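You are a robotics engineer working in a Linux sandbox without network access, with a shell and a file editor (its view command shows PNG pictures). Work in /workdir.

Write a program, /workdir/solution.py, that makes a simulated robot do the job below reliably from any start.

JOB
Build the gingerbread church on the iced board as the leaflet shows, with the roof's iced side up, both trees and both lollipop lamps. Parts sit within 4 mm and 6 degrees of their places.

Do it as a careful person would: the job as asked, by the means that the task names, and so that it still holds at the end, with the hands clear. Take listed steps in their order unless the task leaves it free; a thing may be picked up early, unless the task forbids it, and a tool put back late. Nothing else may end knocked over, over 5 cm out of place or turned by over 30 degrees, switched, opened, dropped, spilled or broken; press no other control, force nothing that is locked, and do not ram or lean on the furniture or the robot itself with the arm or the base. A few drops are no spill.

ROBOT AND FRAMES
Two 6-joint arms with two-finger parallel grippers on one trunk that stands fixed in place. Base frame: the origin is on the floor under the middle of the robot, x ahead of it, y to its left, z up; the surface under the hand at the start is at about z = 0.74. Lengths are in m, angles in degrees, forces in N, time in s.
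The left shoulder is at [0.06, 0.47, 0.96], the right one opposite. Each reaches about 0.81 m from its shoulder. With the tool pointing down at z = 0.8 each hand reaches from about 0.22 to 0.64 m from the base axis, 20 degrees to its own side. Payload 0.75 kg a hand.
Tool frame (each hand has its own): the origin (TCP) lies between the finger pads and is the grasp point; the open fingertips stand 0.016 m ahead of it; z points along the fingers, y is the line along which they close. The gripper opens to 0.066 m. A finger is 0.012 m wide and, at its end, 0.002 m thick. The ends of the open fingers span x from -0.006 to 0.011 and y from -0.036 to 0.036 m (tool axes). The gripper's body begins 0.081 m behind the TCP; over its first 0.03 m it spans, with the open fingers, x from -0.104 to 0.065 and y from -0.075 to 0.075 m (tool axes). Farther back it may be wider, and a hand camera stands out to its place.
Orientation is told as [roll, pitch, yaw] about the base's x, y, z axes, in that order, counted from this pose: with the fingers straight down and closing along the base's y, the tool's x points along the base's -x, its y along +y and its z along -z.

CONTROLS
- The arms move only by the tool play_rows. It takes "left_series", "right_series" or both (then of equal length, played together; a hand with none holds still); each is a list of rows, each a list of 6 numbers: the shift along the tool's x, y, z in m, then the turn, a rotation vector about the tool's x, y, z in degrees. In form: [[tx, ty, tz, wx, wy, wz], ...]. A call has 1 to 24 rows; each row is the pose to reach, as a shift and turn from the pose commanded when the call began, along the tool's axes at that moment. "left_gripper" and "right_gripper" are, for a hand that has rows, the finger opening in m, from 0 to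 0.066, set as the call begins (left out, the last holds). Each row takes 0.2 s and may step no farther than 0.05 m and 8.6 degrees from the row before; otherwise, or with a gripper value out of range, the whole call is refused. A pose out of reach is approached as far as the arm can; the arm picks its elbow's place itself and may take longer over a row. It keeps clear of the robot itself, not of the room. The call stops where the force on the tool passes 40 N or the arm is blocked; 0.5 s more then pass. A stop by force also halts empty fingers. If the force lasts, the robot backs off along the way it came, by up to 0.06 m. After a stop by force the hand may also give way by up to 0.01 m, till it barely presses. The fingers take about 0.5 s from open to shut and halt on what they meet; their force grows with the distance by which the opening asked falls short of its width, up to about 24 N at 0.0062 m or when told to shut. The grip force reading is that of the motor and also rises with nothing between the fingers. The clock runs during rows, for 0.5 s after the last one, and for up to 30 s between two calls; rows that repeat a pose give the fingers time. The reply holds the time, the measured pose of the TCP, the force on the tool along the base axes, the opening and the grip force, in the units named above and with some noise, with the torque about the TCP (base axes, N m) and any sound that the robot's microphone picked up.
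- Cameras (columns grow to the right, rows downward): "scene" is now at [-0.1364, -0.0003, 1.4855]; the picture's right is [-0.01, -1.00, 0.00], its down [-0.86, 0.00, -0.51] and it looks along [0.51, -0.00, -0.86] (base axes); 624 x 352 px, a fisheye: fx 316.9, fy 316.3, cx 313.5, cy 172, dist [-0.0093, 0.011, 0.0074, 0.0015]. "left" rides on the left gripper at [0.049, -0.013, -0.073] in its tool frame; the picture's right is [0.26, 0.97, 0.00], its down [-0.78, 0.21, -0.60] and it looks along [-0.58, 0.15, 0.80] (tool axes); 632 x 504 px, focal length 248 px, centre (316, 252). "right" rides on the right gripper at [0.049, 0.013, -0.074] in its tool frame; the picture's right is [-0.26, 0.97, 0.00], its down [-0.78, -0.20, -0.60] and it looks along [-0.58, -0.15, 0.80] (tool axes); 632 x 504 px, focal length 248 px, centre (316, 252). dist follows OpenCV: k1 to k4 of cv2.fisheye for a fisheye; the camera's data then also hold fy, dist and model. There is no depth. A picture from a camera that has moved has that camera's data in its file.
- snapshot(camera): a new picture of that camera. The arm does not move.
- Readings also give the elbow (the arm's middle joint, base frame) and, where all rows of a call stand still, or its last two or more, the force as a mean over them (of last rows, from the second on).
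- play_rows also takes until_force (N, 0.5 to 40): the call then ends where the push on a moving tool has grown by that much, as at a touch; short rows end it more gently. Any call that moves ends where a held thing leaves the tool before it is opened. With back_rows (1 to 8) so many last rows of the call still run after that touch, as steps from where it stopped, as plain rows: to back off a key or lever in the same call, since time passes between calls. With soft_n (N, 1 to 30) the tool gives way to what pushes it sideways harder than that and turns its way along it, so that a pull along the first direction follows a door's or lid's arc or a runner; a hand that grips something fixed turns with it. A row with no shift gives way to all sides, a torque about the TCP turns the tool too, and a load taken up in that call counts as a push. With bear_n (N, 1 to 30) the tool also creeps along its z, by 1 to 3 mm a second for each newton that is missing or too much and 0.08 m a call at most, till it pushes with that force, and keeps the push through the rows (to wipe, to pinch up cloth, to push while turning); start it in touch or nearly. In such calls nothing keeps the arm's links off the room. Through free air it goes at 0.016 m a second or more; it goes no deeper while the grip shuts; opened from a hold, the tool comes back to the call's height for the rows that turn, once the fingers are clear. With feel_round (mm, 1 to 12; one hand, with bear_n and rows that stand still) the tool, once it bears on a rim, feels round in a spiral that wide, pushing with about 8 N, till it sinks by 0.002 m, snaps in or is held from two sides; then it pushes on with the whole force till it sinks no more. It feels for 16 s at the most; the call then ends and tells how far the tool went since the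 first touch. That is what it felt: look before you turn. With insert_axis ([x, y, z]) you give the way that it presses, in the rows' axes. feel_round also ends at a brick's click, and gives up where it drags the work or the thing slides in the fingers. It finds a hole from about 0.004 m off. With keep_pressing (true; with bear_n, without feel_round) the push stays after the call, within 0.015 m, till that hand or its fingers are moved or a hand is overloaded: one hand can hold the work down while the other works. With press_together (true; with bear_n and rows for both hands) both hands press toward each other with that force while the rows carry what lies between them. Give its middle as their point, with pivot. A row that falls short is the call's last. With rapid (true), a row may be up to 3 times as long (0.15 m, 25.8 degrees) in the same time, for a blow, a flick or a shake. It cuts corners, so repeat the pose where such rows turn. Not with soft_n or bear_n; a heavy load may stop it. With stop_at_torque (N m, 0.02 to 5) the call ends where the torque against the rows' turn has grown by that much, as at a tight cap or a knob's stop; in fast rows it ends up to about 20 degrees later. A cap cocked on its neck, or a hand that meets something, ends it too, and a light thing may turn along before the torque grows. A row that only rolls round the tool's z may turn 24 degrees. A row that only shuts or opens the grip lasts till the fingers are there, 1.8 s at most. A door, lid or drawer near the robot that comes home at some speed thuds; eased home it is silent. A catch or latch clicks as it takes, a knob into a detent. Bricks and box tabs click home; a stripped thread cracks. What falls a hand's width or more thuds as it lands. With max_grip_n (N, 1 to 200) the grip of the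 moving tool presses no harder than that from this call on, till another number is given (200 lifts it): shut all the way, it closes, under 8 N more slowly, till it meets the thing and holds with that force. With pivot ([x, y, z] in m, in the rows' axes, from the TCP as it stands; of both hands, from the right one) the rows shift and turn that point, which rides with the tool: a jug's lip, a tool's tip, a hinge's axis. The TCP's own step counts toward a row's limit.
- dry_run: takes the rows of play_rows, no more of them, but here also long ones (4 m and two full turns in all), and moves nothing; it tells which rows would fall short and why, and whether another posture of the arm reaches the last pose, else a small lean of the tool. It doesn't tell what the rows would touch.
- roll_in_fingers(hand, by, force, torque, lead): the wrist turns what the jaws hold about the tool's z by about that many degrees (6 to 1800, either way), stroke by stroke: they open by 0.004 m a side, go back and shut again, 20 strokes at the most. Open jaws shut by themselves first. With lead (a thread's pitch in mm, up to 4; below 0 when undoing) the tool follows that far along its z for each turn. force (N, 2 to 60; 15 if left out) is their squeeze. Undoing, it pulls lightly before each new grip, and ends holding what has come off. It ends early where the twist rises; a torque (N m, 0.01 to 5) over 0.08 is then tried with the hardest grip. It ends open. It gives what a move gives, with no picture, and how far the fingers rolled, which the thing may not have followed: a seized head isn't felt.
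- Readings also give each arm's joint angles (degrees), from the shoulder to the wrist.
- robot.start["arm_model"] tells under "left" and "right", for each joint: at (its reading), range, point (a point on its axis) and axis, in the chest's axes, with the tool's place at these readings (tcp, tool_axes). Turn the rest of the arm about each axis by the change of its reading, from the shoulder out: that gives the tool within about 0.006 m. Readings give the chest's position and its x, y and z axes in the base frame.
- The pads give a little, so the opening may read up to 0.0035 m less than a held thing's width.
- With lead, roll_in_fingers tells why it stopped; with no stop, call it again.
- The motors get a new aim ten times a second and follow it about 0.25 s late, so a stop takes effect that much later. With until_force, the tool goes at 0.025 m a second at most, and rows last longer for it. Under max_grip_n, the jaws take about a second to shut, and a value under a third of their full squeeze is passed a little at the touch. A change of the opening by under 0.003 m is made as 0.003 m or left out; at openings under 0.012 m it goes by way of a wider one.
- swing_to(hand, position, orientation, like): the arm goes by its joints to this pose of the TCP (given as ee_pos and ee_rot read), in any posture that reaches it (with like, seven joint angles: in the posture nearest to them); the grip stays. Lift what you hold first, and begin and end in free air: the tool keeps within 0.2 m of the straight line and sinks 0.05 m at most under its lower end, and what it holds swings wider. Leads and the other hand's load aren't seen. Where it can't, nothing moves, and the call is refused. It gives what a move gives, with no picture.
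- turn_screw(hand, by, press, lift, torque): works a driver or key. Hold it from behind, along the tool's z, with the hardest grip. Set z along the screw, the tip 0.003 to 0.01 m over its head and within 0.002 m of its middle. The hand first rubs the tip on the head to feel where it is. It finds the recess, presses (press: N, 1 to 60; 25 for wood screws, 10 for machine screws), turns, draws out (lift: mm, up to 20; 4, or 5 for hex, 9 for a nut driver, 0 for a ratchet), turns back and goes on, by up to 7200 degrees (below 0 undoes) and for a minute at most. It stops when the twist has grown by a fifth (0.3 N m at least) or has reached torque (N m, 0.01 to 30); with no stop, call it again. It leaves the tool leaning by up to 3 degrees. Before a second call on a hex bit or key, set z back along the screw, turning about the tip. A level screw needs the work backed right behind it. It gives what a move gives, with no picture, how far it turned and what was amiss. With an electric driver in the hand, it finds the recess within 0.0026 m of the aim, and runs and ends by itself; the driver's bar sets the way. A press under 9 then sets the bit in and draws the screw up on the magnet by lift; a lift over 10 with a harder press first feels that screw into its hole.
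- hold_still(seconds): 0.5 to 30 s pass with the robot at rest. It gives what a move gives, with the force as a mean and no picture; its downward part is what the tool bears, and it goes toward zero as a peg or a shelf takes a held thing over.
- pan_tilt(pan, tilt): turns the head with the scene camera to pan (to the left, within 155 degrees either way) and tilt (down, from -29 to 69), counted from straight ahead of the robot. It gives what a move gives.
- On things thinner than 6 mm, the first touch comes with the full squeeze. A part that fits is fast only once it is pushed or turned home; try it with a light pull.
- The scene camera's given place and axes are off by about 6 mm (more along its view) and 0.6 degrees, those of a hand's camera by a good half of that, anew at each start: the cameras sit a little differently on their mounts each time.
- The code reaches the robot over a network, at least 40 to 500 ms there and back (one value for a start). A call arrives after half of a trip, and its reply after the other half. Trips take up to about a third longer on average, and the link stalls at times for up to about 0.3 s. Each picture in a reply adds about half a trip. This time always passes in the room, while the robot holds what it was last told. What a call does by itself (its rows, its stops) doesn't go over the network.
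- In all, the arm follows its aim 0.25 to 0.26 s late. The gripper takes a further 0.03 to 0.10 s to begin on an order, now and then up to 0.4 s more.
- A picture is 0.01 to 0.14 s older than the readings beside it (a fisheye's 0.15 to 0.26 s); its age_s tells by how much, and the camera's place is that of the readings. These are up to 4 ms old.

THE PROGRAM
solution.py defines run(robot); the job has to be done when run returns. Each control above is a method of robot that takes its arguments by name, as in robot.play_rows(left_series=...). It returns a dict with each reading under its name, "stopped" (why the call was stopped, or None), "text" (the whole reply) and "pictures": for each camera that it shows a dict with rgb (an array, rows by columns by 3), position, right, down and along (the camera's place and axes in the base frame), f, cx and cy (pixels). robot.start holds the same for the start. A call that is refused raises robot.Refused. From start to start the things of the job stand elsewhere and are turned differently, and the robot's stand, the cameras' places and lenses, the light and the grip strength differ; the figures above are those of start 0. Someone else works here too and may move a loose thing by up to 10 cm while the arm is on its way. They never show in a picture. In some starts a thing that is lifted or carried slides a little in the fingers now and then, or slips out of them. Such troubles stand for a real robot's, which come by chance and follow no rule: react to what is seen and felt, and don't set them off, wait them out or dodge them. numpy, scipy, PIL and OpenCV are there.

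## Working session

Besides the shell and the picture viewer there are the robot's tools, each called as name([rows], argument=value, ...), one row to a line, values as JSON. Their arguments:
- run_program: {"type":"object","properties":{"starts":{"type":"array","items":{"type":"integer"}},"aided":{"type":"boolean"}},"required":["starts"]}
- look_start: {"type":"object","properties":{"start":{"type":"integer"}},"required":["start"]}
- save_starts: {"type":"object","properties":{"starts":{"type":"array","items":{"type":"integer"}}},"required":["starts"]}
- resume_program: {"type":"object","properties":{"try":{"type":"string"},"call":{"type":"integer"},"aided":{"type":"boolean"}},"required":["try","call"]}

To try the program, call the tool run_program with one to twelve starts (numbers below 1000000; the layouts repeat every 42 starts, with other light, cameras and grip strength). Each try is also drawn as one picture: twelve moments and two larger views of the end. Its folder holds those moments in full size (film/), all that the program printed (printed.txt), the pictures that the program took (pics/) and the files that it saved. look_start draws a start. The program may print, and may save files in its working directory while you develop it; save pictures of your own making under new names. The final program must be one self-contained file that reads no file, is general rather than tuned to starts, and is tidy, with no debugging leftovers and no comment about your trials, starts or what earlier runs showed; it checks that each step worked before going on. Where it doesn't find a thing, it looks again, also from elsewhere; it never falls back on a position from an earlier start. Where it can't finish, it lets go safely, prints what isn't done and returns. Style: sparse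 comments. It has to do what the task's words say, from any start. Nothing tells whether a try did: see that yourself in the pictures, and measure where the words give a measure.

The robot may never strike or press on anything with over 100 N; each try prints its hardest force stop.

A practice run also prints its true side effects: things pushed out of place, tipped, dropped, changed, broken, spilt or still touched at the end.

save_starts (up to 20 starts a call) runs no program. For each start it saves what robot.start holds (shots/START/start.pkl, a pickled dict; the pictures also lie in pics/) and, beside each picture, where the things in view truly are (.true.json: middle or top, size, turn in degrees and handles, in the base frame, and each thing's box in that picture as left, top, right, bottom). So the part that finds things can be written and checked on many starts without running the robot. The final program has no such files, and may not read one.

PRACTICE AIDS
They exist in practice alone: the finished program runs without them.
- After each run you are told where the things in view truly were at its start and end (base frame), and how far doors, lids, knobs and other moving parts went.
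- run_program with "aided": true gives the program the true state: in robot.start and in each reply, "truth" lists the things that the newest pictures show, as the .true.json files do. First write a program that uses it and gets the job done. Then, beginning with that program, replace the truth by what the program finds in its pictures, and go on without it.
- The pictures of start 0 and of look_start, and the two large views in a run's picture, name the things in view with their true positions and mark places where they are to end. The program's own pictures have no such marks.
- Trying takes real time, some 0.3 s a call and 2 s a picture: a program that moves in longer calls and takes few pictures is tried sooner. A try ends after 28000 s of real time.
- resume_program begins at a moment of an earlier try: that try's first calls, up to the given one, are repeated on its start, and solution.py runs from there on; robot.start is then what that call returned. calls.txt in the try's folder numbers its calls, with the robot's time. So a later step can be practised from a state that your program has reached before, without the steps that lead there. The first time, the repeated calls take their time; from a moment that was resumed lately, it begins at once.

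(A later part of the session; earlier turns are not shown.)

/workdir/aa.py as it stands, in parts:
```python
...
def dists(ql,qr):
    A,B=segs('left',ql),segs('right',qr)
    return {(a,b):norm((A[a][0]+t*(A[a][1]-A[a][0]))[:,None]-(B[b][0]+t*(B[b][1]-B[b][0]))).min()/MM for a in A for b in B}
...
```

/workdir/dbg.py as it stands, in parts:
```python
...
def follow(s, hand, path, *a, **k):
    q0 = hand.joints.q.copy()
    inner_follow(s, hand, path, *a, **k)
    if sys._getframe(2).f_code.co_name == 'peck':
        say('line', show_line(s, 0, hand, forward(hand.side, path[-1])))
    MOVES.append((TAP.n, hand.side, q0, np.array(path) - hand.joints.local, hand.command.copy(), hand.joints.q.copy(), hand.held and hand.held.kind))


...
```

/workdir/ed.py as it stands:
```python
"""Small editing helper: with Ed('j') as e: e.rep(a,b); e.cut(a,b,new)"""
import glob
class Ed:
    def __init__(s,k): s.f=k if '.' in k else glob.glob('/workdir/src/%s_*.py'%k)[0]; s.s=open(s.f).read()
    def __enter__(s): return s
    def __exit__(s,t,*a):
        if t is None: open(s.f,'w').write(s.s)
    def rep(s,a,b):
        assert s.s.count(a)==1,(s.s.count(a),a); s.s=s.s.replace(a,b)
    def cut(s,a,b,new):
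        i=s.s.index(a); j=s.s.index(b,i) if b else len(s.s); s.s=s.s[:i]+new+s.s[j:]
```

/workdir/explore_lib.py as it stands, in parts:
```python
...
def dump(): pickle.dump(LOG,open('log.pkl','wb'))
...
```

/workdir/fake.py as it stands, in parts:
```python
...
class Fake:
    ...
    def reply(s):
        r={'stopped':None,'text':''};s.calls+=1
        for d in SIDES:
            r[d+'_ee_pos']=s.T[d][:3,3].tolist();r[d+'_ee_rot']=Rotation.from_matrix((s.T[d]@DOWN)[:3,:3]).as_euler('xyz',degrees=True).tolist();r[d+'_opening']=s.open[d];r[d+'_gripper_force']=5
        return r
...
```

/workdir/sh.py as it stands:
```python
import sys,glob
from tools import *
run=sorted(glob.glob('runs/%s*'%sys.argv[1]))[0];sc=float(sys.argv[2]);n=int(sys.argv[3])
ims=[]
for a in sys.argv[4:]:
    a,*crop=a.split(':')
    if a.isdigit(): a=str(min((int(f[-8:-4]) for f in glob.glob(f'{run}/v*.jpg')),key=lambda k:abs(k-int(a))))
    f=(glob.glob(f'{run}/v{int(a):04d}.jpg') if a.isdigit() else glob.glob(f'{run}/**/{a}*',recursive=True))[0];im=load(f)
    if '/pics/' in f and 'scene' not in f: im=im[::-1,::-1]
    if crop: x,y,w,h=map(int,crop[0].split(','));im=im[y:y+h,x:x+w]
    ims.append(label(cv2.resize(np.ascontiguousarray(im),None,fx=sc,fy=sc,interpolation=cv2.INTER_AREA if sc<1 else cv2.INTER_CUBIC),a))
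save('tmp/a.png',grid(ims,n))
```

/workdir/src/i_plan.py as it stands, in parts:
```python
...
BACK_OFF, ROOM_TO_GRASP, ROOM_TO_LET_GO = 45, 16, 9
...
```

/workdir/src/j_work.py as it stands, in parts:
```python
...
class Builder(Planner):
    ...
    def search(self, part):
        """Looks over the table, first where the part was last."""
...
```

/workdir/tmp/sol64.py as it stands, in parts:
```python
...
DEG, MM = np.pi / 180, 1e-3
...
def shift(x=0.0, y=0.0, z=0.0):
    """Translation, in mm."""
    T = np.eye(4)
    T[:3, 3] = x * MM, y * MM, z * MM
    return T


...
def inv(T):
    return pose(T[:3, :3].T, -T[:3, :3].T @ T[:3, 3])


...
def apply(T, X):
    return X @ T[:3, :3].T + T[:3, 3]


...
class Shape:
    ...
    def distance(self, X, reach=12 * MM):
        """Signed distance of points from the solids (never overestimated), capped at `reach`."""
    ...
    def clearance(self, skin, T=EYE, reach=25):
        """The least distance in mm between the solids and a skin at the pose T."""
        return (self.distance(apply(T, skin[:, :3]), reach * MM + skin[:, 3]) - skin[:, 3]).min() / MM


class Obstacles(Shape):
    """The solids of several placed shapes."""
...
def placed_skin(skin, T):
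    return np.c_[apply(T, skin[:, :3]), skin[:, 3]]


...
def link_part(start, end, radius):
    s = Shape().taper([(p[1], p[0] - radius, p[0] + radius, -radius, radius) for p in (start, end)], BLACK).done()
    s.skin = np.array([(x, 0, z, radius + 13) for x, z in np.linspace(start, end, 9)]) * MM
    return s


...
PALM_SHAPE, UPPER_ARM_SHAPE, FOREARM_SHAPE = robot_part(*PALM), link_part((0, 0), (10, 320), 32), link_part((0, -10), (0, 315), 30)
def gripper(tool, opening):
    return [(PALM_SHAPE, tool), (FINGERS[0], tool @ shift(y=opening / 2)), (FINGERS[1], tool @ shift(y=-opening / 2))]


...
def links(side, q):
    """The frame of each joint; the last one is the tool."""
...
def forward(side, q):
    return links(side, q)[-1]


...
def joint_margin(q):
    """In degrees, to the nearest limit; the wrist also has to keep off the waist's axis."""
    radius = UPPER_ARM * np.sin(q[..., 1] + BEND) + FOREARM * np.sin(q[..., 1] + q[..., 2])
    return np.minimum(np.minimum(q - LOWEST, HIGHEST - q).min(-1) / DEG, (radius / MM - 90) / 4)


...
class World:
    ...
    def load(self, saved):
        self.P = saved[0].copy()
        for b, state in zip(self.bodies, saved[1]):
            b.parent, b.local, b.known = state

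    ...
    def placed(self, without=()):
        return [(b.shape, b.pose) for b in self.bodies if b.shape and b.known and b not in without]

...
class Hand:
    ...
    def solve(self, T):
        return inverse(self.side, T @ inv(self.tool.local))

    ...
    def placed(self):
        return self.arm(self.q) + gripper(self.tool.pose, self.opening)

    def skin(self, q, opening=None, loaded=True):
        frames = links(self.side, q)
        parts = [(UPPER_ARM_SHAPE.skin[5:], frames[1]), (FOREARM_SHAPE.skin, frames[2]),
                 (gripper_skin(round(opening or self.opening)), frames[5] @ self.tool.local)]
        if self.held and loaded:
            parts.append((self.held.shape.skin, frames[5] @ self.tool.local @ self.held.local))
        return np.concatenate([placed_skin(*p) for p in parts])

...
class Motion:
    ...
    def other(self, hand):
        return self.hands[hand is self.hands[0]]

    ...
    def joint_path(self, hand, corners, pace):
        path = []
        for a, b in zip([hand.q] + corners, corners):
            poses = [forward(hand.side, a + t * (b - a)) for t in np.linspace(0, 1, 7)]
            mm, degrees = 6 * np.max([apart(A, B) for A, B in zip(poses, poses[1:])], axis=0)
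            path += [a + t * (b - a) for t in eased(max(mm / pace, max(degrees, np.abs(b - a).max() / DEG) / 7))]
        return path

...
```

run_program(starts=[0], aided=true)

```text
start 0: the program ran to its end; ended at 74 s after 215 calls; force stops 0; side effects: none; picture: runs/065_start0/film.png
truly, at the start (base frame, m): iced cake board middle [0.511, 0.036, 0.751], turned -91.0 degrees; gingerbread gable middle [0.56, 0.43, 0.804], turned 0.0 degrees; nave wall middle [0.56, 0.296, 0.781], turned 0.0 degrees; roof panel middle [0.39, 0.43, 0.785], turned 0.0 degrees; tower wall middle [0.594, -0.174, 0.81], turned 2.0 degrees; tower wall middle [0.598, -0.308, 0.81], turned 2.0 degrees; cookie tree half middle [0.479, -0.178, 0.779], turned 2.0 degrees; cookie tree half middle [0.483, -0.312, 0.785], turned 2.0 degrees; lollipop middle [0.306, 0.5, 0.746], turned 135.0 degrees; gingerbread gable middle [0.56, 0.364, 0.804], turned 0.0 degrees; nave wall middle [0.56, 0.23, 0.781], turned 0.0 degrees; roof panel middle [0.39, 0.364, 0.785], turned 0.0 degrees; tower wall middle [0.596, -0.24, 0.81], turned 2.0 degrees; tower wall middle [0.6, -0.374, 0.81], turned 2.0 degrees; cookie tree half middle [0.481, -0.244, 0.779], turned 2.0 degrees; cookie tree half middle [0.486, -0.378, 0.785], turned 2.0 degrees
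truly, at the end (base frame, m): iced cake board middle [0.511, 0.036, 0.751], turned -91.0 degrees; gingerbread gable middle [0.56, 0.43, 0.804], turned 0.0 degrees; nave wall middle [0.56, 0.296, 0.781], turned 0.0 degrees; roof panel middle [0.39, 0.43, 0.785], turned 0.0 degrees; tower wall middle [0.594, -0.174, 0.81], turned 2.0 degrees; tower wall middle [0.598, -0.308, 0.81], turned 2.0 degrees; cookie tree half middle [0.479, -0.178, 0.779], turned 2.0 degrees; cookie tree half middle [0.483, -0.312, 0.785], turned 2.0 degrees; lollipop middle [0.306, 0.5, 0.746], turned 135.0 degrees; gingerbread gable middle [0.56, 0.364, 0.804], turned 0.0 degrees; nave wall middle [0.56, 0.23, 0.781], turned 0.0 degrees; roof panel middle [0.39, 0.364, 0.785], turned 0.0 degrees; tower wall middle [0.596, -0.24, 0.81], turned 2.0 degrees; tower wall middle [0.6, -0.374, 0.81], turned 2.0 degrees; cookie tree half middle [0.481, -0.244, 0.779], turned 2.0 degrees; cookie tree half middle [0.486, -0.378, 0.785], turned 2.0 degrees
margin 0.37996848974268066
margin 28.96641262043849
margin 34.678423938401124
every row is in reach
right hand would fall short: row 21, 22, 23, 24 (row 21: the arm would meet the other arm; short by 0.005 m and 1.0 degrees; no clear posture reaches the last pose from here)
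right hand would fall short: row 15, 21, 22, 23, 24 (row 15: the arm is stretched; short by 0.031 m and 336.0 degrees; no clear posture reaches the last pose from here)
```

```bash
cd /workdir && cat > gf.py <<'EOF'
from aa import *
import re
out=pickle.load(open('runs/065_start0/guard.pkl','rb'))
free,hit=[],[]
for ql,qs,text in out:
    m=re.search(r'short: row ([\d, ]+) \(row (\d+): ([^;]*); short by ([\d.]+)',text)
    if not m: free+=[(ql,q) for q in qs[8:]]; continue
    k=int(m.group(2))-1
    free+=[(ql,q) for q in qs[8:k]]
    if 'other arm' in m.group(3) and k>2: hit.append((ql,qs[k],qs[k-1],float(m.group(4))))
print(len(free),len(hit))
F=[dists(*f) for f in free]
lim={k:min(d[k] for d in F) for k in F[0]}
print({k:round(v) for k,v in lim.items()})
for ql,q,qb,s in hit:
    d=dists(ql,q);k=sorted(d,key=lambda k:d[k]-lim[k])[:3]
    print('%.0f'%(s*1000),[(kk,round(d[kk]),round(dists(ql,qb)[kk])) for kk in k])
pickle.dump((free,hit),open('tmp/guard.pkl','wb'))
EOF
python3 gf.py | head -70
```

```text
2253 125
{('up', 'up'): 541, ('up', 'fore'): 264, ('up', 'hand'): 213, ('up', 'fing'): 141, ('fore', 'up'): 417, ('fore', 'fore'): 144, ('fore', 'hand'): 81, ('fore', 'fing'): 30, ('hand', 'up'): 374, ('hand', 'fore'): 98, ('hand', 'hand'): 25, ('hand', 'fing'): 2, ('fing', 'up'): 306, ('fing', 'fore'): 36, ('fing', 'hand'): 14, ('fing', 'fing'): 1}
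5 [(('fore', 'hand'), 121, 139), (('fore', 'fore'), 207, 211), (('hand', 'up'), 441, 444)]
34 [(('hand', 'fore'), 143, 142), (('hand', 'hand'), 75, 95), (('fing', 'hand'), 72, 84)]
5 [(('hand', 'fing'), 26, 37), (('hand', 'hand'), 71, 85), (('fore', 'fing'), 77, 94)]
30 [(('fing', 'fing'), 48, 68), (('fing', 'hand'), 62, 72), (('hand', 'up'), 436, 441)]
16 [(('hand', 'fing'), 38, 44), (('fore', 'fing'), 69, 83), (('hand', 'hand'), 80, 90)]
5 [(('fore', 'fing'), 68, 79), (('hand', 'fing'), 62, 69), (('fore', 'hand'), 142, 153)]
21 [(('hand', 'fore'), 142, 144), (('hand', 'hand'), 73, 94), (('fing', 'hand'), 72, 86)]
33 [(('fing', 'hand'), 56, 73), (('hand', 'hand'), 69, 93), (('fing', 'fing'), 55, 73)]
13 [(('fore', 'fing'), 69, 81), (('fore', 'hand'), 136, 144), (('hand', 'fing'), 62, 72)]
9 [(('hand', 'fing'), 43, 44), (('fing', 'fing'), 57, 52), (('fore', 'fing'), 91, 103)]
26 [(('fore', 'hand'), 125, 141), (('fore', 'fing'), 83, 110), (('hand', 'fing'), 55, 72)]
28 [(('fore', 'hand'), 120, 138), (('fore', 'fing'), 80, 111), (('hand', 'hand'), 89, 98)]
13 [(('fing', 'fing'), 16, 35), (('hand', 'fing'), 18, 45), (('hand', 'hand'), 42, 54)]
6 [(('hand', 'hand'), 72, 85), (('hand', 'fing'), 51, 62), (('fore', 'fing'), 80, 95)]
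9 [(('hand', 'fing'), 32, 49), (('fing', 'fing'), 32, 47), (('hand', 'hand'), 77, 84)]
24 [(('hand', 'fing'), 31, 40), (('fore', 'fing'), 82, 101), (('fing', 'fing'), 54, 48)]
4 [(('fore', 'fing'), 55, 71), (('hand', 'fing'), 43, 52), (('fore', 'hand'), 132, 145)]
29 [(('fore', 'fing'), 40, 64), (('hand', 'fing'), 23, 36), (('fore', 'hand'), 108, 115)]
16 [(('fore', 'fing'), 53, 64), (('hand', 'fing'), 44, 52), (('fore', 'hand'), 125, 135)]
8 [(('hand', 'fing'), 14, 2), (('fing', 'fing'), 19, 10), (('fing', 'hand'), 38, 31)]
20 [(('hand', 'fing'), 25, 36), (('fing', 'fing'), 37, 39), (('hand', 'hand'), 78, 92)]
13 [(('hand', 'fing'), 34, 45), (('fore', 'fing'), 70, 84), (('hand', 'hand'), 76, 85)]
3 [(('hand', 'fing'), 60, 70), (('fore', 'fing'), 92, 108), (('hand', 'hand'), 93, 107)]
11 [(('fore', 'hand'), 98, 109), (('fore', 'fing'), 49, 60), (('hand', 'fore'), 136, 143)]
25 [(('hand', 'fing'), 23, 40), (('fore', 'hand'), 111, 124), (('fore', 'fing'), 62, 88)]
19 [(('fore', 'fing'), 48, 60), (('hand', 'fing'), 34, 38), (('fore', 'hand'), 126, 139)]
9 [(('hand', 'fore'), 136, 144), (('fing', 'hand'), 54, 72), (('hand', 'hand'), 71, 96)]
19 [(('fore', 'fing'), 45, 72), (('fore', 'hand'), 97, 107), (('hand', 'fing'), 26, 43)]
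9 [(('fore', 'fing'), 59, 68), (('fore', 'hand'), 134, 145), (('hand', 'fing'), 56, 61)]
19 [(('hand', 'hand'), 64, 75), (('hand', 'fing'), 46, 66), (('fing', 'fing'), 47, 65)]
15 [(('fore', 'fing'), 53, 59), (('fore', 'hand'), 115, 127), (('fore', 'up'), 466, 473)]
8 [(('fore', 'hand'), 98, 100), (('fore', 'up'), 436, 441), (('fore', 'fing'), 65, 69)]
27 [(('fore', 'up'), 420, 424), (('hand', 'fore'), 123, 125), (('up', 'up'), 577, 584)]
11 [(('fore', 'fing'), 26, 30), (('fore', 'hand'), 94, 103), (('hand', 'fing'), 26, 30)]
4 [(('fore', 'hand'), 134, 145), (('fore', 'fing'), 86, 97), (('fore', 'up'), 480, 485)]
4 [(('hand', 'hand'), 32, 43), (('hand', 'fing'), 9, 15), (('fore', 'up'), 431, 436)]
13 [(('fore', 'fing'), 42, 56), (('fore', 'hand'), 112, 125), (('hand', 'fing'), 36, 50)]
12 [(('fore', 'fing'), 43, 59), (('fore', 'hand'), 112, 125), (('hand', 'fing'), 39, 55)]
9 [(('fore', 'up'), 447, 453), (('hand', 'fing'), 40, 49), (('fore', 'fing'), 78, 83)]
10 [(('fore', 'hand'), 71, 81), (('fore', 'up'), 429, 434), (('fore', 'fing'), 53, 59)]
5 [(('fore', 'fore'), 151, 154), (('fore', 'up'), 444, 448), (('hand', 'fore'), 142, 148)]
4 [(('fore', 'up'), 469, 475), (('hand', 'fing'), 56, 67), (('fing', 'fing'), 64, 73)]
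5 [(('fore', 'fing'), 53, 60), (('fore', 'up'), 455, 460), (('fore', 'hand'), 123, 133)]
9 [(('fore', 'hand'), 104, 121), (('fore', 'fore'), 176, 178), (('fore', 'up'), 473, 477)]
16 [(('fore', 'fing'), 62, 73), (('hand', 'fing'), 40, 52), (('fore', 'hand'), 121, 133)]
7 [(('fore', 'up'), 451, 458), (('fore', 'fore'), 190, 202), (('fore', 'hand'), 153, 165)]
5 [(('fore', 'fing'), 68, 81), (('hand', 'fing'), 55, 68), (('fore', 'up'), 471, 478)]
19 [(('fore', 'up'), 447, 453), (('hand', 'fing'), 40, 57), (('fing', 'fing'), 40, 57)]
6 [(('fore', 'fing'), 49, 56), (('fore', 'hand'), 117, 129), (('hand', 'fing'), 49, 56)]
5 [(('fore', 'fore'), 159, 157), (('fore', 'up'), 449, 453), (('fore', 'hand'), 121, 135)]
6 [(('fore', 'up'), 450, 455), (('fore', 'fing'), 67, 77), (('fore', 'hand'), 119, 130)]
3 [(('fore', 'fing'), 74, 79), (('fore', 'hand'), 129, 137), (('fore', 'up'), 474, 480)]
9 [(('fore', 'hand'), 117, 126), (('fore', 'fing'), 72, 93), (('hand', 'fing'), 71, 90)]
13 [(('fore', 'fore'), 167, 174), (('fore', 'up'), 458, 463), (('fore', 'hand'), 125, 132)]
7 [(('fore', 'hand'), 132, 144), (('hand', 'fing'), 61, 76), (('fing', 'fing'), 65, 79)]
8 [(('fore', 'fing'), 50, 63), (('fore', 'hand'), 129, 140), (('hand', 'fing'), 49, 62)]
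9 [(('fore', 'fing'), 33, 39), (('fore', 'hand'), 103, 115), (('hand', 'fing'), 33, 39)]
13 [(('fore', 'fore'), 145, 144), (('fore', 'hand'), 95, 112), (('fore', 'up'), 437, 441)]
12 [(('fore', 'hand'), 83, 97), (('fore', 'fore'), 171, 172), (('fore', 'up'), 463, 466)]
13 [(('fore', 'fing'), 77, 94), (('fore', 'hand'), 129, 138), (('hand', 'fing'), 73, 90)]
18 [(('fore', 'hand'), 107, 121), (('fore', 'fing'), 87, 108), (('fore', 'fore'), 202, 205)]
10 [(('fore', 'fing'), 47, 55), (('fore', 'hand'), 120, 129), (('hand', 'fing'), 45, 52)]
10 [(('fore', 'fing'), 48, 59), (('fore', 'hand'), 125, 137), (('hand', 'fing'), 48, 59)]
12 [(('fore', 'fing'), 71, 86), (('fore', 'hand'), 130, 143), (('hand', 'fing'), 67, 82)]
11 [(('up', 'fing'), 132, 141), (('up', 'hand'), 204, 213), (('fore', 'up'), 426, 427)]
9 [(('fore', 'fing'), 33, 42), (('hand', 'fing'), 28, 38), (('fore', 'hand'), 111, 120)]
5 [(('fore', 'fing'), 65, 78), (('fore', 'hand'), 133, 147), (('hand', 'fing'), 58, 70)]
10 [(('fore', 'hand'), 98, 111), (('fore', 'fore'), 193, 197), (('fore', 'fing'), 80, 98)]Exception ignored on flushing sys.stdout:
BrokenPipeError: [Errno 32] Broken pipe
```

```bash
cd /workdir && cat > gf2.py <<'EOF'
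from aa import *
free,hit=pickle.load(open('tmp/guard.pkl','rb'))
def parts(side,q):
    f=links(side,q)
    return {'up':[(UPPER_ARM_SHAPE,f[1])],'fore':[(FOREARM_SHAPE,f[2])],'palm':gripper(f[5],66)[:1],'fing':gripper(f[5],66)[1:]}
def cl(ql,qr):
    A,B=parts('left',ql),parts('right',qr);r={}
    for a in A:
        o=Obstacles(A[a])
        for b in B:
            sk=np.concatenate([placed_skin(s.skin,T) for s,T in B[b]])
            r[a,b]=o.clearance(sk,reach=90)
    return r
res=[]
for ql,q,qb,s in hit:
    c,cb=cl(ql,q),cl(ql,qb);k=min(c,key=c.get)
    res.append((c[k],cb[k],k,s*1000,ql,q))
res.sort(key=lambda r:-r[0])
for c,cb,k,s,ql,q in res[:30]:
    f=links('left',ql); g=links('right',q)
    sk=np.concatenate([placed_skin(x.skin,T) for x,T in parts('right',q)[k[1]]]); o=Obstacles(parts('left',ql)[k[0]])
    p=sk[(o.distance(sk[:,:3],0.1)-sk[:,3]).argmin(),:3]
    print('%.0f %.0f'%(c,cb),k,'short %.0f'%s,'in left fore',(apply(inv(f[2]),p)/MM).round(),'left tool',(apply(inv(f[5]),p)/MM).round(),'right tool',(apply(inv(g[5]),p)/MM).round())
EOF
python3 gf2.py
```

```text
16 7 ('fore', 'palm') short 11 in left fore [ 53. -50. 196.] left tool [ 106.   41. -143.] right tool [ 52. -17. -76.]
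7 18 ('fore', 'fing') short 8 in left fore [-26. -18. 322.] left tool [  -1.  -28. -226.] right tool [ 9. 33. 16.]
4 19 ('palm', 'fing') short 13 in left fore [ 30. -32. 319.] left tool [  10.  -37. -170.] right tool [-1. 36. 16.]
-1 11 ('palm', 'fing') short 5 in left fore [  3. -24. 320.] left tool [   4.  -31. -197.] right tool [-2. 36. 16.]
-2 9 ('palm', 'fing') short 10 in left fore [  4. -30. 313.] left tool [  12.  -30. -196.] right tool [ 9. 33. 16.]
-2 11 ('fing', 'palm') short 10 in left fore [ -64. -117.  465.] left tool [-7. 44.  8.] right tool [  34.  -17. -152.]
-2 8 ('palm', 'fing') short 5 in left fore [ 59.  -7. 334.] left tool [ -19.  -31. -142.] right tool [ -1. -36.  16.]
-3 3 ('palm', 'fing') short 3 in left fore [ -2. -34. 309.] left tool [  19.  -30. -202.] right tool [-3. 37. 11.]
-3 9 ('fore', 'fing') short 6 in left fore [-12. -11. 312.] left tool [   0.  -16. -212.] right tool [-2. 33. 16.]
-4 8 ('palm', 'fing') short 10 in left fore [ 16. -12. 328.] left tool [ -11.  -29. -184.] right tool [ -1. -33.  16.]
-4 11 ('palm', 'fing') short 9 in left fore [ 12.  -7. 332.] left tool [ -16.  -28. -188.] right tool [ 9. 36. 16.]
-4 7 ('palm', 'fing') short 8 in left fore [ 47.  -4. 335.] left tool [ -22.  -29. -154.] right tool [ -2. -36.  16.]
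-4 -2 ('palm', 'fing') short 12 in left fore [ -0.  10. 328.] left tool [ -27.  -14. -201.] right tool [ 5. 33. 16.]
-4 -4 ('palm', 'fing') short 4 in left fore [125. -60. 334.] left tool [ 18. -68. -75.] right tool [ -7. -34. -16.]
-4 -0 ('palm', 'fing') short 5 in left fore [ -0. -18. 320.] left tool [  -0.  -27. -201.] right tool [10. 37. 11.]
-5 7 ('palm', 'palm') short 7 in left fore [ 17.  -3. 345.] left tool [ -29.  -35. -184.] right tool [-104.  -28.  -90.]
-6 7 ('palm', 'fing') short 12 in left fore [ 15.  -7. 329.] left tool [ -15.  -27. -186.] right tool [-2. 36. 16.]
-6 2 ('fore', 'fing') short 11 in left fore [-19.  15. 309.] left tool [ -17.    4. -219.] right tool [  9. -33.  16.]
-7 8 ('fore', 'fing') short 10 in left fore [-20. -25. 310.] left tool [  12.  -24. -220.] right tool [ 14.  62. -52.]
-7 7 ('fore', 'fing') short 13 in left fore [ -8.  -5. 308.] left tool [  -2.   -9. -208.] right tool [ 9. 36. 16.]
-7 6 ('palm', 'fing') short 4 in left fore [ 52.   4. 338.] left tool [ -30.  -26. -149.] right tool [-1. 36. 16.]
-8 9 ('palm', 'fing') short 18 in left fore [ 23.  -5. 331.] left tool [ -18.  -27. -178.] right tool [ 16.  49. -16.]
-9 -8 ('palm', 'fing') short 9 in left fore [ 39. -34. 299.] left tool [  25.  -24. -161.] right tool [ -5. -33.   7.]
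-9 3 ('palm', 'fing') short 13 in left fore [ 45.  -5. 327.] left tool [ -16.  -24. -156.] right tool [-2. 36. 16.]
-10 1 ('palm', 'fing') short 4 in left fore [ 30.   5. 336.] left tool [ -29.  -23. -170.] right tool [ 5. 36. 16.]
-10 7 ('fing', 'fing') short 30 in left fore [-11. -82. 459.] left tool [ -8. -46. -26.] right tool [-25. -46. -61.]
-10 -3 ('palm', 'fing') short 6 in left fore [ 46.  13. 331.] left tool [ -32.  -15. -155.] right tool [ -2. -33.  16.]
-10 -8 ('palm', 'palm') short 12 in left fore [ 16. -34. 292.] left tool [  30.  -17. -183.] right tool [ 66.  17. -76.]
-11 5 ('fore', 'fing') short 10 in left fore [-16. -16. 306.] left tool [   8.  -15. -216.] right tool [-28. -62. -52.]
-11 -18 ('palm', 'fing') short 7 in left fore [-81. -98. 321.] left tool [ -81.  -20. -101.] right tool [-26.  36. -43.]
```

```bash
cd /workdir && cat > gf3.py <<'EOF'
from aa import *
def parts(side,q):
    f=links(side,q)
    return {'up':[(UPPER_ARM_SHAPE,f[1])],'fore':[(FOREARM_SHAPE,f[2])],'palm':gripper(f[5],66)[:1],'fing':gripper(f[5],66)[1:]}
def cl(ql,qr):
    A,B=parts('left',ql),parts('right',qr);r={}
    for a in A:
        o=Obstacles(A[a])
        for b in B:
            sk=np.concatenate([placed_skin(s.skin,T) for s,T in B[b]])
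            d=o.distance(sk[:,:3],0.09+sk[:,3])-sk[:,3]; p=sk[d.argmin(),:3]
            if d.min()<0.06: r[a,b]=round(d.min()/MM),(apply(inv(links('left',ql)[2]),p)/MM).round(),(apply(inv(links('left',ql)[3]),p)/MM).round()
    return r
for run,a,b in (('064_start143',855,877),('064_start52',945,960)):
    M=pickle.load(open(f'runs/{run}/moves.pkl','rb')); q={}
    for n,side,q0,path,cmd,q1,held in M:
        q[side]=q1
        if a<=n<=b: print(n,side,(q['left']/DEG).round(),(q['right']/DEG).round(),forward(side,q1)[:3,3].round(3),cl(q['left'],q['right']))
EOF
python3 gf3.py; grep '^ *[0-9]* .* end' runs/064_start143/log.txt runs/064_start52/log.txt; awk '$1>=948 && $1<=966' runs/064_start52/log.txt | cut -c1-4,16-160
```

```text
856 right [ -62.   26.  110.   30.   81. -150.] [ 45.  52.  65.  76.  64. 127.] [0.36 0.07 0.88] {('palm', 'fing'): (34, array([  3.,  70., 407.]), array([ 38.,  58., 107.]))}
860 right [ -62.   26.  110.   30.   81. -150.] [ 92.  31.  81. -56.  46.  91.] [0.16 0.12 0.95] {('fore', 'palm'): (41, array([-73., -78., 233.]), array([-102.,  -31.,  -67.])), ('fore', 'fing'): (33, array([ 35., -63., 333.]), array([ -2., -72.,  33.])), ('palm', 'fing'): (21, array([ 11., -79., 313.]), array([-30., -74.,  13.]))}
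862 right [ -62.   26.  110.   30.   81. -150.] [ 85.  27. 101. -92.  25. 117.] [0.2  0.09 0.91] {('fore', 'palm'): (32, array([-69., -65., 281.]), array([-93., -21., -19.])), ('fore', 'fing'): (33, array([ 62., -63., 329.]), array([ 22., -86.,  29.])), ('palm', 'palm'): (39, array([  -2., -106.,  318.]), array([-55., -91.,  18.])), ('palm', 'fing'): (31, array([ 55., -68., 325.]), array([ 13., -86.,  25.]))}
864 left [ -62.   28.  110.   30.   80. -151.] [ 85.  27. 101. -92.  25. 117.] [0.28 0.26 0.83] {('fore', 'palm'): (35, array([-66., -72., 257.]), array([-93., -29., -43.])), ('fore', 'fing'): (30, array([ 56., -60., 325.]), array([ 18., -80.,  25.])), ('palm', 'palm'): (44, array([  -4., -114.,  321.]), array([-61., -97.,  21.])), ('palm', 'fing'): (26, array([ 64., -55., 329.]), array([ 27., -80.,  29.]))}
875 right [ -62.   28.  110.   30.   80. -151.] [ 92.  49.  63. -59.  53.  98.] [0.17 0.16 0.88] {('fore', 'palm'): (19, array([ -9., -56., 253.]), array([-36., -44., -47.])), ('fore', 'fing'): (26, array([ 58., -57., 339.]), array([ 21., -78.,  39.])), ('palm', 'palm'): (28, array([  1., -66., 262.]), array([-33., -58., -38.])), ('palm', 'fing'): (17, array([140., -35., 305.]), array([ 103., -101.,    5.])), ('fing', 'fing'): (32, array([140., -35., 305.]), array([ 103., -101.,    5.]))}
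945 right [ -66.   36.   93.   26.   87. -152.] [ 37.  46.  69.  59.  70. -45.] [ 0.41 -0.01  0.89] {('palm', 'fing'): (51, array([  1.,  90., 423.]), array([ 41.,  80., 123.]))}
947 right [ -66.   36.   93.   26.   87. -152.] [ 41.  41.  72.  48.  64. -75.] [ 0.39 -0.01  0.89] {('palm', 'fing'): (53, array([ -3.,  78., 425.]), array([ 32.,  71., 125.]))}
950 right [ -66.   36.   93.   26.   87. -152.] [ 92.  34.  94. -69.  40. 110.] [0.16 0.08 0.87] {('fore', 'palm'): (21, array([ -3., -58., 267.]), array([-28., -51., -33.])), ('fore', 'fing'): (32, array([ 62., -64., 348.]), array([ 27., -85.,  48.])), ('palm', 'palm'): (21, array([ -3., -58., 267.]), array([-28., -51., -33.])), ('palm', 'fing'): (34, array([154., -60., 297.]), array([ 111., -122.,   -3.])), ('fing', 'fing'): (43, array([154., -60., 297.]), array([ 111., -122.,   -3.]))}
952 left [ -66.   38.   92.   26.   86. -153.] [ 92.  34.  94. -69.  40. 110.] [0.29 0.18 0.82] {('fore', 'palm'): (20, array([-12., -57., 257.]), array([-36., -46., -43.])), ('fore', 'fing'): (28, array([ 60., -60., 340.]), array([ 27., -80.,  40.])), ('palm', 'palm'): (27, array([-12., -57., 257.]), array([-36., -46., -43.])), ('palm', 'fing'): (29, array([ 67., -62., 330.]), array([ 32., -86.,  30.])), ('fing', 'fing'): (44, array([147., -61., 291.]), array([ 104., -120.,   -9.]))}
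954 left [ -66.   38.   92.   26.   86. -153.] [ 92.  34.  94. -69.  40. 110.] [0.29 0.18 0.82] {('fore', 'palm'): (21, array([-12., -58., 256.]), array([-37., -47., -44.])), ('fore', 'fing'): (29, array([ 60., -61., 340.]), array([ 27., -81.,  40.])), ('palm', 'palm'): (27, array([-12., -58., 256.]), array([-37., -47., -44.])), ('palm', 'fing'): (29, array([ 38., -74., 328.]), array([  1., -84.,  28.])), ('fing', 'fing'): (45, array([147., -62., 291.]), array([ 104., -121.,   -9.]))}
956 left [ -66.   38.   92.   26.   86. -153.] [ 92.  34.  94. -69.  40. 110.] [0.28 0.18 0.82] {('fore', 'palm'): (20, array([-13., -57., 257.]), array([-37., -46., -43.])), ('fore', 'fing'): (28, array([ 59., -60., 340.]), array([ 26., -80.,  40.])), ('palm', 'palm'): (27, array([-13., -57., 257.]), array([-37., -46., -43.])), ('palm', 'fing'): (29, array([ 66., -62., 331.]), array([ 32., -85.,  31.])), ('fing', 'fing'): (45, array([146., -61., 291.]), array([ 103., -120.,   -9.]))}
957 left [ -66.   38.   92.   26.   86. -153.] [ 92.  34.  94. -69.  40. 110.] [0.29 0.18 0.82] {('fore', 'palm'): (20, array([-12., -57., 257.]), array([-36., -46., -43.])), ('fore', 'fing'): (29, array([ 61., -60., 340.]), array([ 28., -81.,  40.])), ('palm', 'palm'): (26, array([-12., -57., 257.]), array([-36., -46., -43.])), ('palm', 'fing'): (29, array([ 38., -74., 329.]), array([  2., -83.,  29.])), ('fing', 'fing'): (44, array([148., -63., 295.]), array([ 104., -122.,   -5.]))}
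runs/064_start143/log.txt: 904  2228 2742 end [array([ 1.94, -0.29,  0.17, -3.46,  1.1 , -4.33]), array([ 0.72, -0.05,  0.01, -0.47, -2.34,  0.21])]
runs/064_start52/log.txt:1015  2834 3031 end [array([ 0.15, -0.1 ,  0.31, -0.52,  0.62,  1.31]), array([ 0.23,  0.45, -0.6 , -0.89,  2.44,  0.55])]
 948 look r bo0:62/111 nawa3:64/97 nawa4:63/96 ga6:75/97 ropa7:44/135 ropa8:38/154 caca9:57/50 lotowa10:78/29 uptowa12:60/24 uptowa13:62/22 lotrha14:
 951 look r bo0:50/137 nawa4:56/27 ga5:47/27 ropa8:64/110 lotowa10:53/35 lotowa11:53/14 uptowa13:69/18 lotrha14:53/106 lotrha15:63/75 uptrha16:49/108
 951 uncertainty 1.62 
 951 measure_held lollipop in hand [ -5.4   0.0  65.9 mm  -0.3 135.6   0.5 deg] true-est [ 4.1  0.2 -1.9] tilt 1 yaw -179.0 (116.7s)
 953 look r bo0:49/129 nawa4:55/27 ga5:46/27 ropa8:65/110 lotowa10:52/34 lotowa11:52/12 uptowa13:70/19 lotrha14:53/107 lotrha15:64/73 uptrha16:50/116
 955 look r bo0:50/133 nawa4:55/27 ga5:47/28 ropa8:65/109 lotowa10:56/32 lotowa11:57/13 uptowa13:70/20 lotrha14:54/105 lotrha15:63/73 uptrha16:50/115
 958 grip l 21.0 -> 20.9 0.2 N 
 959 grip l 27 -> 26.7 0.0 N 
 960 !! play_rows None None ['left hand out of reach, approached as far as the arm can: row 7 (row 7: the arm would meet the other arm; short by 0.00
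 961 anchor left adrift False off [ 0.01  0.07 -0.14 -0.02  0.3   0.12] 
 961 FAILED in line the left arm stopped: out of reach
 961 FAILED in seat the left arm stopped: out of reach
 965 checkpoint 965
 965 ===== 19 lollipop
```

```bash
cd /workdir && python3 sh.py 064_start143 0.6 2 876 873 && ls runs/064_start143/film
```

```text
00_0s.png
01_51s.png
02_109s.png
03_210s.png
04_341s.png
05_544s.png
06_797s.png
07_984s.png
08_1219s.png
09_1581s.png
10_1949s.png
11_2228s.png
```

```bash
cd /workdir && rm -rf bak/src_064 && cp -r src bak/src_064 && cat > tmp/e1.py <<'EOF'
from ed import Ed
with Ed('b') as e:
    e.rep("np.array([(x, 0, z, radius + 13) for", "np.array([(x, 0, z, radius) for")
    e.rep("link_part((0, 0), (10, 320), 32), link_part((0, -10), (0, 315), 30)", "link_part((0, 0), (10, 320), 45), link_part((0, -10), (0, 305), 43)")
with Ed('f') as e:
    e.rep("""trouble = self.reply['stopped'] or ('out of reach' if 'out of reach' in self.reply['text'] else None)""",
          """trouble = self.reply['stopped'] or next((t for t in (CROWDED, 'out of reach') if t in self.reply['text']), None)""")
    e.rep("""class Hand:
""", """CROWDED = 'would meet the other arm'


class Hand:
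""")
with Ed('g') as e:
    e.rep("""            self.follow(hand, self.joint_path(hand, corners, 30 if hand.held else 42), opening=opening)
""", """            try:
                self.follow(hand, self.joint_path(hand, corners, 30 if hand.held else 42), opening=opening)
            except Failed as problem:
                if CROWDED in str(problem):
                    self.give_way(hand)
                raise
""")
    e.rep("""    def travel(self, hand, goal, opening=None):""", '''    def give_way(self, hand):
        """A short move away from the other arm."""
        arm, obstacles = Obstacles(self.other(hand).placed()), self.obstacles([hand.held])
        least = obstacles.clearance(hand.skin(hand.q), reach=10) - 0.1
        near = [q for q in self.rng.normal(hand.q, 3 * DEG, (100, 6)) if joint_margin(q) > 0 and obstacles.clearance(hand.skin(q)) > least]
        self.follow(hand, self.joint_path(hand, [max([hand.q, *near], key=lambda q: arm.clearance(hand.skin(q), reach=80))], 15))

    def travel(self, hand, goal, opening=None):''')
with Ed('j') as e:
    e.rep("""        way = gripper(T, Hand.WIDE) + gripper(T @ shift(z=-BACK_OFF), Hand.WIDE) + gripper(shift(z=goal.hover) @ T, Hand.WIDE)
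""", """        way = [solid for K in (T, T @ shift(z=-BACK_OFF), shift(z=goal.hover) @ T)
               for solid in gripper(K, Hand.WIDE) + hand.arm(hand.solve(K)[0])]
""")
with Ed('i') as e:
    e.rep("[(0, 23.5, 27.6), (0, 10, 8.2), (0, 33, 8.2)]", "[(0, 23.5, 27.6), (0, 33, 8.2)]")
EOF
PYTHONPATH=. python3 tmp/e1.py; cat fake.py fake2.py; grep -n "spire\|sp20" runs/064_start162/log.txt | grep -v ' look ' | cut -c1-4,16-220 | head -60
```

```text
"""Kinematic stand-in for the robot, with vision replaced by the truth: tests planning only."""
from dev import *
import warnings;warnings.simplefilter("ignore")
class Fake:
    class Refused(Exception): pass
    def __init__(s,n):
        s.start=start(n);s.T={d:read_tool(s.start,d) for d in SIDES};s.open={d:.066 for d in SIDES};s.calls=0;s.rows=0;s.width=6
    def reply(s):
        r={'stopped':None,'text':''};s.calls+=1
        for d in SIDES:
            r[d+'_ee_pos']=s.T[d][:3,3].tolist();r[d+'_ee_rot']=Rotation.from_matrix((s.T[d]@DOWN)[:3,:3]).as_euler('xyz',degrees=True).tolist();r[d+'_opening']=s.open[d];r[d+'_gripper_force']=5
        return r
    def pan_tilt(s,**k): return s.reply()
    def swing_to(s,hand,position,orientation,like):
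        s.T[hand]=pose(Rotation.from_euler('xyz',orientation,degrees=True).as_matrix(),position)@DOWN;return s.reply()
    def play_rows(s,**k):
        for d in SIDES:
            if d+'_series' in k:
                R=np.array(k[d+'_series']);P=[EYE]+[expm(np.r_[r[3:]*DEG,r[:3]]) for r in R];s.rows+=len(R)
                for a,b in zip(P,P[1:]):
                    mm,dg=apart(a,b);assert mm<50 and dg<8.6,(mm,dg)
                s.T[d]=s.T[d]@P[-1]
                if d+'_gripper' in k: s.open[d]=k[d+'_gripper'] or (s.width-2)*MM
        return s.reply()
LAY=pickle.load(open('tmp/loose.pkl','rb')) if os.path.exists('tmp/loose.pkl') else {}
class Dry(Builder):
    def __init__(s,n):
        super().__init__(Fake(n));s.n=n;s.notes=[];s.looks=0
        for h in s.hands: h.lead[:]=0;h.learn=lambda *a:None
    def survey(s):
        L=true_layout(s.n)
        for h in s.hands: s.anchor(h,s.home(h))
        for b in [s.board]+s.trays: s.world.attach(b,None,L[b.kind],level(.3,1))
        for b in s.parts: b.known=b.parent is not None
        for b,T in zip(s.parts[-4:],loose_poses(s.n,L)): s.world.attach(b,None,T,level(1,1))
        s.leaflet_anchor=s.trays[0].pose;s.surveyed=True
    def look(s,hand,suspects=()):
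        s.looks+=1
        for b in s.things: b.fit,b.seen=.8,100
        return True
    def watch(s,hand,focus,bodies,error,distances=(140,270),suspects=(),**limits):
        v=s.viewpoints(hand,focus,distances,3,**limits)
        if not any(s.travel(hand,q,66) for q in v): s.notes.append('noview')
        s.world.P*=1e-3
        return s.look(hand)
    def search(s,part): part.known=True;h=part.middle[2];part.local=resting(part.kind,part.local) if part.kind in BARRELS else shift(z=-2.5)@part.local;s.notes.append('drop%.0f'%((h-part.middle[2])*1000));s.notes.append('aside %s'%(part.middle*1000).round())
    def close_on(s,hand,body,G,width): s.robot.width=width;super().close_on(hand,body,G,width)
    def plan(s,part,goal):
        t=time.time();holds,rel,c=super().plan(part,goal)
        if isinstance(part,Body) and part.parent not in [h.tool for h in s.hands]: s.notes.append(''.join(h[0].side[0].upper() for h in holds)+'%.0f'%c+('(%.0fs)'%(time.time()-t) if time.time()-t>5 else ''))
        return holds,rel,c
def rest(kind,R,xy,z0):
    T=R.copy();T[:3,3]=np.r_[xy,z0-apply(R,SHAPES[kind].corners)[:,2].min()];return T
def loose_poses(n,L):
    out=[L['right tray']@shift(-230,-20,6),L['right tray']@shift(-230,-110,0)];rng=np.random.default_rng(n)
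    if n%42 in (11,18,20,28,41): out[1]=L['right tray']@rest('spire',turn('z',rng.uniform(0,360))@turn('y',99),[-.23,-.11],0)
    lol=LAY[n%42][:2];out+=lol
    for x in (-145,-210)[:2-len(lol)]: out.append(L['left tray']@shift(x,0,0))
    return out
if __name__=='__main__':
    for n in map(int,sys.argv[1:]):
        t=time.time();B=Dry(n);B.survey();x0=B.board.pose[0,3]
        try:
            B.draw_board_near()
            for g in B.goals: B.tidy_up();B.install(g)
        except Failed as e: B.notes.append('FAILED '+str(e))
        print(n,'bx %.3f->%.3f by %.2f'%(x0,B.board.pose[0,3],B.board.pose[1,3]),' '.join(B.notes),'MB %d'%(__import__('resource').getrusage(0).ru_maxrss/1000),'calls',B.robot.calls,'rows',B.robot.rows,'%.0fs'%(time.time()-t),flush=True)
"""fake.py from a real run's first checkpoint. Usage: fake2.py FIRST_GOAL RUN_startS ... (goals before FIRST are teleported)"""
from fake import *
def dry(run,first=0):
    f=sorted(glob.glob(f'runs/{run}/state*.pkl'))[0];st=pickle.load(open(f,'rb'))
    B=Dry(int(run.split('start')[1])%42);W=B.world
    for h in B.hands: B.anchor(h,B.home(h))
    for b,(parent,local,known) in zip(W.bodies,st['bodies']):
        if b in B.things: b.parent,b.local,b.known=None if parent is None else W.bodies[parent],local,known
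    B.leaflet_anchor=st['own']['leaflet_anchor'];B.surveyed=True
    for p in B.parts[-4:]:
        if p.known and p.kind=='lollipop' and abs(p.pose[2,2])<.5:
            O=Obstacles([(B.trays[0].shape,B.trays[0].pose),(TABLE_TOP,EYE)]);T=p.pose
            for _ in range(2):
                a,b=[apply(T,np.array([0,0,z*MM])) for z in (2,58)];ends=[]
                for c,r in ((a,2.05),(b,8.9)):
                    on=B.trays[0].shape.distance(apply(inv(B.trays[0].pose),np.r_[c[:2],B.trays[0].pose[2,3]-2*MM][None]))[0]<0
                    ends.append(np.r_[c[:2],(B.trays[0].pose[2,3] if on else TABLE)+r*MM])
                z=unit(ends[1]-ends[0]);x=unit(np.cross([0,0,1],z));T=pose(np.c_[x,np.cross(z,x),z],ends[0]-2*MM*z)
            while O.clearance(p.shape.skin,T,3)<-.3+O.clearance(p.shape.skin,shift(z=0)@T,3)*0-p.shape.skin[:,3].max()/MM: T=shift(z=.5)@T
            p.local=T
    for g in B.goals[:first]:
        p=next(p for p in B.parts if p.kind==g.kind and p.parent is not B.board);W.attach(p,B.board,B.board.pose@g.at,spread(.1,.1));g.part=p;p.known=True
    return B
if __name__=='__main__':
    first=int(sys.argv[1])
    for run in sys.argv[2:]:
        t=time.time();B=dry(run,first)
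        info=' '.join('%s'%(apply(inv(B.trays[0].pose),p.middle)*1000).round() if p.known else 'UNKNOWN '+p.kind for p in B.parts[-4:] if p.kind=='lollipop' or not p.known)
        try:
            for g in B.goals[first:]: B.tidy_up();B.install(g)
        except Failed as e: B.notes.append('FAILED '+str(e))
        print(run,B.n,info,' '.join(B.notes),'%.0fs'%(time.time()-t),flush=True)
14: 185 hunt spire [263. -65. 760.] 0.59 [-0.6   0.8   0.01] - (10.6s)
26: e [259.8 -64.7 759.8] 
32: 301 confirm spire False true-est - (35.9s)
33: 301 lose spire 
515:1651 ===== 12 spire
518:1680 hunt spire [301. -88. 751.] 0.62 [ 0.99  0.08 -0.14] - (6.0s)
521:1689 confirm spire True true-est - (8.8s)
522:1689 search spire (37.5s)
525:1704 FAILED in close_on the spire is not where it was
526:1704 FAILED in take the spire is not where it was
527:1704 FAILED in carry the spire is not where it was
530:1719 confirm spire True true-est - (10.7s)
532:1719 ===== 12 spire
535:1727 confirm spire True true-est - (7.4s)
538:1740 FAILED in close_on the spire is not where it was
539:1740 FAILED in take the spire is not where it was
540:1740 FAILED in carry the spire is not where it was
547:1776 confirm spire True true-est - (33.1s)
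549:1776 ===== 12 spire
552:1786 confirm spire True true-est - (9.9s)
559:1800 take spire [ -1.0   0.0   2.3 mm   0.0  -0.0  -0.0 deg] (8.2s)
564:1821 measure_held spire in hand [ -3.1   0.5   9.0 mm 120.1   0.0 131.0 deg] true-est - (10.3s)
568:1844 measure_held spire in hand [ -1.2  -0.3   7.6 mm 120.2  -3.2 131.5 deg] true-est - (7.1s)
574:1857 take spire [ -0.6  -0.0  -0.5 mm  -0.0  -0.3   0.0 deg] (13.7s)
586:1922 measure_held spire in hand [  1.8  -0.0  71.8 mm  -0.2 176.5   1.4 deg] true-est - (37.2s)
593:1958 measure_held spire in hand [  2.1  -0.1  71.7 mm  -0.3 177.9   1.3 deg] true-est - (24.2s)
602:1970 peck spire 8 CAUGHT (11.9s)
609:1995 placed 12 spire [ -0.4  -0.8  -0.3 mm  -0.5  -1.4   0.0 deg] true-est -
613:2038 confirm spire True true-est - (37.9s)
653:2229 confirm spire False true-est - (45.4s)
654:2229 lose spire 
656:2229 ===== 12 spire
676:2351 hunt spire [367. 417. 757.] 0.60 [ 0.33 -0.93 -0.17] - (7.5s)
679:2360 confirm spire True true-est - (8.6s)
680:2360 search spire (70.6s)
687:2373 take spire [  0.1  -0.0   0.1 mm  -0.0   0.2  -0.0 deg] (11.4s)
694:2400 measure_held spire in hand [ -7.9  -0.3  11.9 mm  -0.8  50.6   2.1 deg] true-est - (18.5s)
698:2415 measure_held spire in hand [-10.5  -0.2  12.6 mm  -0.1  54.2   3.2 deg] true-est - (8.9s)
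706:2436 FAILED in close_on the fingers missed the spire
707:2436 FAILED in take the fingers missed the spire
708:2436 FAILED in carry the fingers missed the spire
710:2445 ===== 12 spire
714:2461 measure_held spire in hand [ -2.6  -6.5   2.8 mm   1.6  54.8   3.7 deg] true-est - (11.5s)
718:2483 measure_held spire in hand [ -7.7  -8.0  16.1 mm  -1.0  49.8   1.3 deg] true-est - (11.8s)
722:2509 measure_held spire in hand [ -7.6  -7.2  13.2 mm  -0.8  51.0  -0.7 deg] true-est - (14.4s)
728:2518 take spire [  0.9   0.0   0.4 mm  -0.0   0.2  -0.0 deg] (8.9s)
735:2548 measure_held spire in hand [ -2.0  -6.6  33.8 mm -77.9 -80.8 -63.4 deg] true-est - (15.0s)
739:2565 measure_held spire in hand [ -2.7  -6.2  33.1 mm -76.3 -79.2 -63.1 deg] true-est - (8.7s)
745:2579 take spire [  0.8  -0.0   0.6 mm  -0.0   0.1  -0.0 deg] (13.1s)
755:2620 measure_held spire in hand [  1.8  -2.2  73.3 mm  52.6 126.1 -21.4 deg] true-est - (21.6s)
765:2636 peck spire 8 CAUGHT (16.2s)
774:2674 measure_held spire in hand [  2.1  -2.9  81.6 mm  53.5 123.0 -19.8 deg] true-est - (29.0s)
780:2697 placed 12 spire [ -2.8  -2.6   0.9 mm  -0.1   0.6   0.0 deg] true-est -
784:2745 confirm spire True true-est - (40.9s)
837:2951 confirm spire True true-est - (34.5s)
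843:2962 take spire [  0.1   0.0   1.9 mm  -0.0  -0.2  -0.0 deg] (10.0s)
850:2990 measure_held spire in hand [ -3.6  -0.8  70.0 mm -177.6 -16.3  22.4 deg] true-est - (22.4s)
859:3002 peck spire 8 CAUGHT (12.2s)
867:3047 measure_held spire in hand [ -2.1  -1.5  79.7 mm -174.1 -15.5  21.2 deg] true-est - (32.3s)
873:3060 straighten spire [ -3.8  -2.3  -0.9 mm  -0.9   0.7  -0.0 deg] (143.4s)
```

```bash
cd /workdir && awk '$1>=500 && $1<=680' runs/064_start162/log.txt | grep ' look ' | grep -o '^ *[0-9]* \|look [lr]\|sp20:[0-9/]*\|ca19:[0-9/]*\|bo0:[0-9/]*\|cr18:[0-9/]*' | tr '\n' ' ' | sed 's/  *\([0-9]\{3\}\)  look/\n\1/g' | grep sp20 | paste - - -; python3 sh.py 064_start162 0.62 2 531 534 612 628
```

```text
534 r cr18:78/78 sp20:59/93	537 r cr18:74/22 sp20:51/120	541 r cr18:73/64 sp20:60/134
543 r cr18:74/96 sp20:64/93	546 r cr18:71/19 sp20:58/86	550 r bo0:68/18 sp20:52/122
552 r cr18:76/83 sp20:63/89	555 r sp20:54/140	557 r cr18:77/103 sp20:56/98
559 r cr18:70/126 sp20:63/84	569 l bo0:58/28 sp20:58/110	575 l sp20:73/79
578 l bo0:68/53 sp20:68/99	591 l bo0:72/172 ca19:72/136 sp20:66/81	594 r bo0:63/222 ca19:71/144 sp20:68/41
597 r bo0:71/168 ca19:68/151 sp20:53/73	599 r bo0:66/179 ca19:67/161 sp20:59/86	603 l bo0:74/188 ca19:72/148 sp20:59/95
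606 r bo0:68/294 ca19:69/130 sp20:60/56	608 r bo0:58/187 ca19:68/148 sp20:56/100	610 r bo0:58/190 ca19:68/140 sp20:52/90
617 r bo0:59/193 ca19:68/141 sp20:63/62	622 r bo0:57/199 ca19:71/139 sp20:39/87	623 l bo0:69/170 ca19:72/155 sp20:65/90
628 l bo0:51/11 ca19:74/199 sp20:33/110	630 l bo0:74/45 ca19:74/150 sp20:44/93	632 l bo0:77/67 ca19:75/119 sp20:26/50
643 l bo0:71/181 cr18:71/86 ca19:68/64 sp20:57/108	646 r cr18:70/77 ca19:71/171 sp20:23/86	648 r bo0:63/195 cr18:73/63 ca19:74/132 sp20:33/83
650 r cr18:71/54 ca19:70/105 sp20:41/68	652 r cr18:74/45 ca19:73/108 sp20:40/67	660 r cr18:76/33 ca19:69/101 sp20:37/58
661 l bo0:71/182 cr18:69/74 ca19:73/75 sp20:61/106	665 r bo0:74/67 cr18:72/60 ca19:75/135 sp20:34/95	667 r bo0:81/10 cr18:65/66 ca19:72/140 sp20:40/95
669 r bo0:59/318 cr18:69/54 ca19:73/133 sp20:27/53  669   670	675 r bo0:68/182 cr18:74/35 ca19:73/127 sp20:39/64	677 r bo0:70/230 ca19:72/130 sp20:30/80
679 r bo0:69/201 cr18:77/36 ca19:74/117 sp20:38/64 		
```

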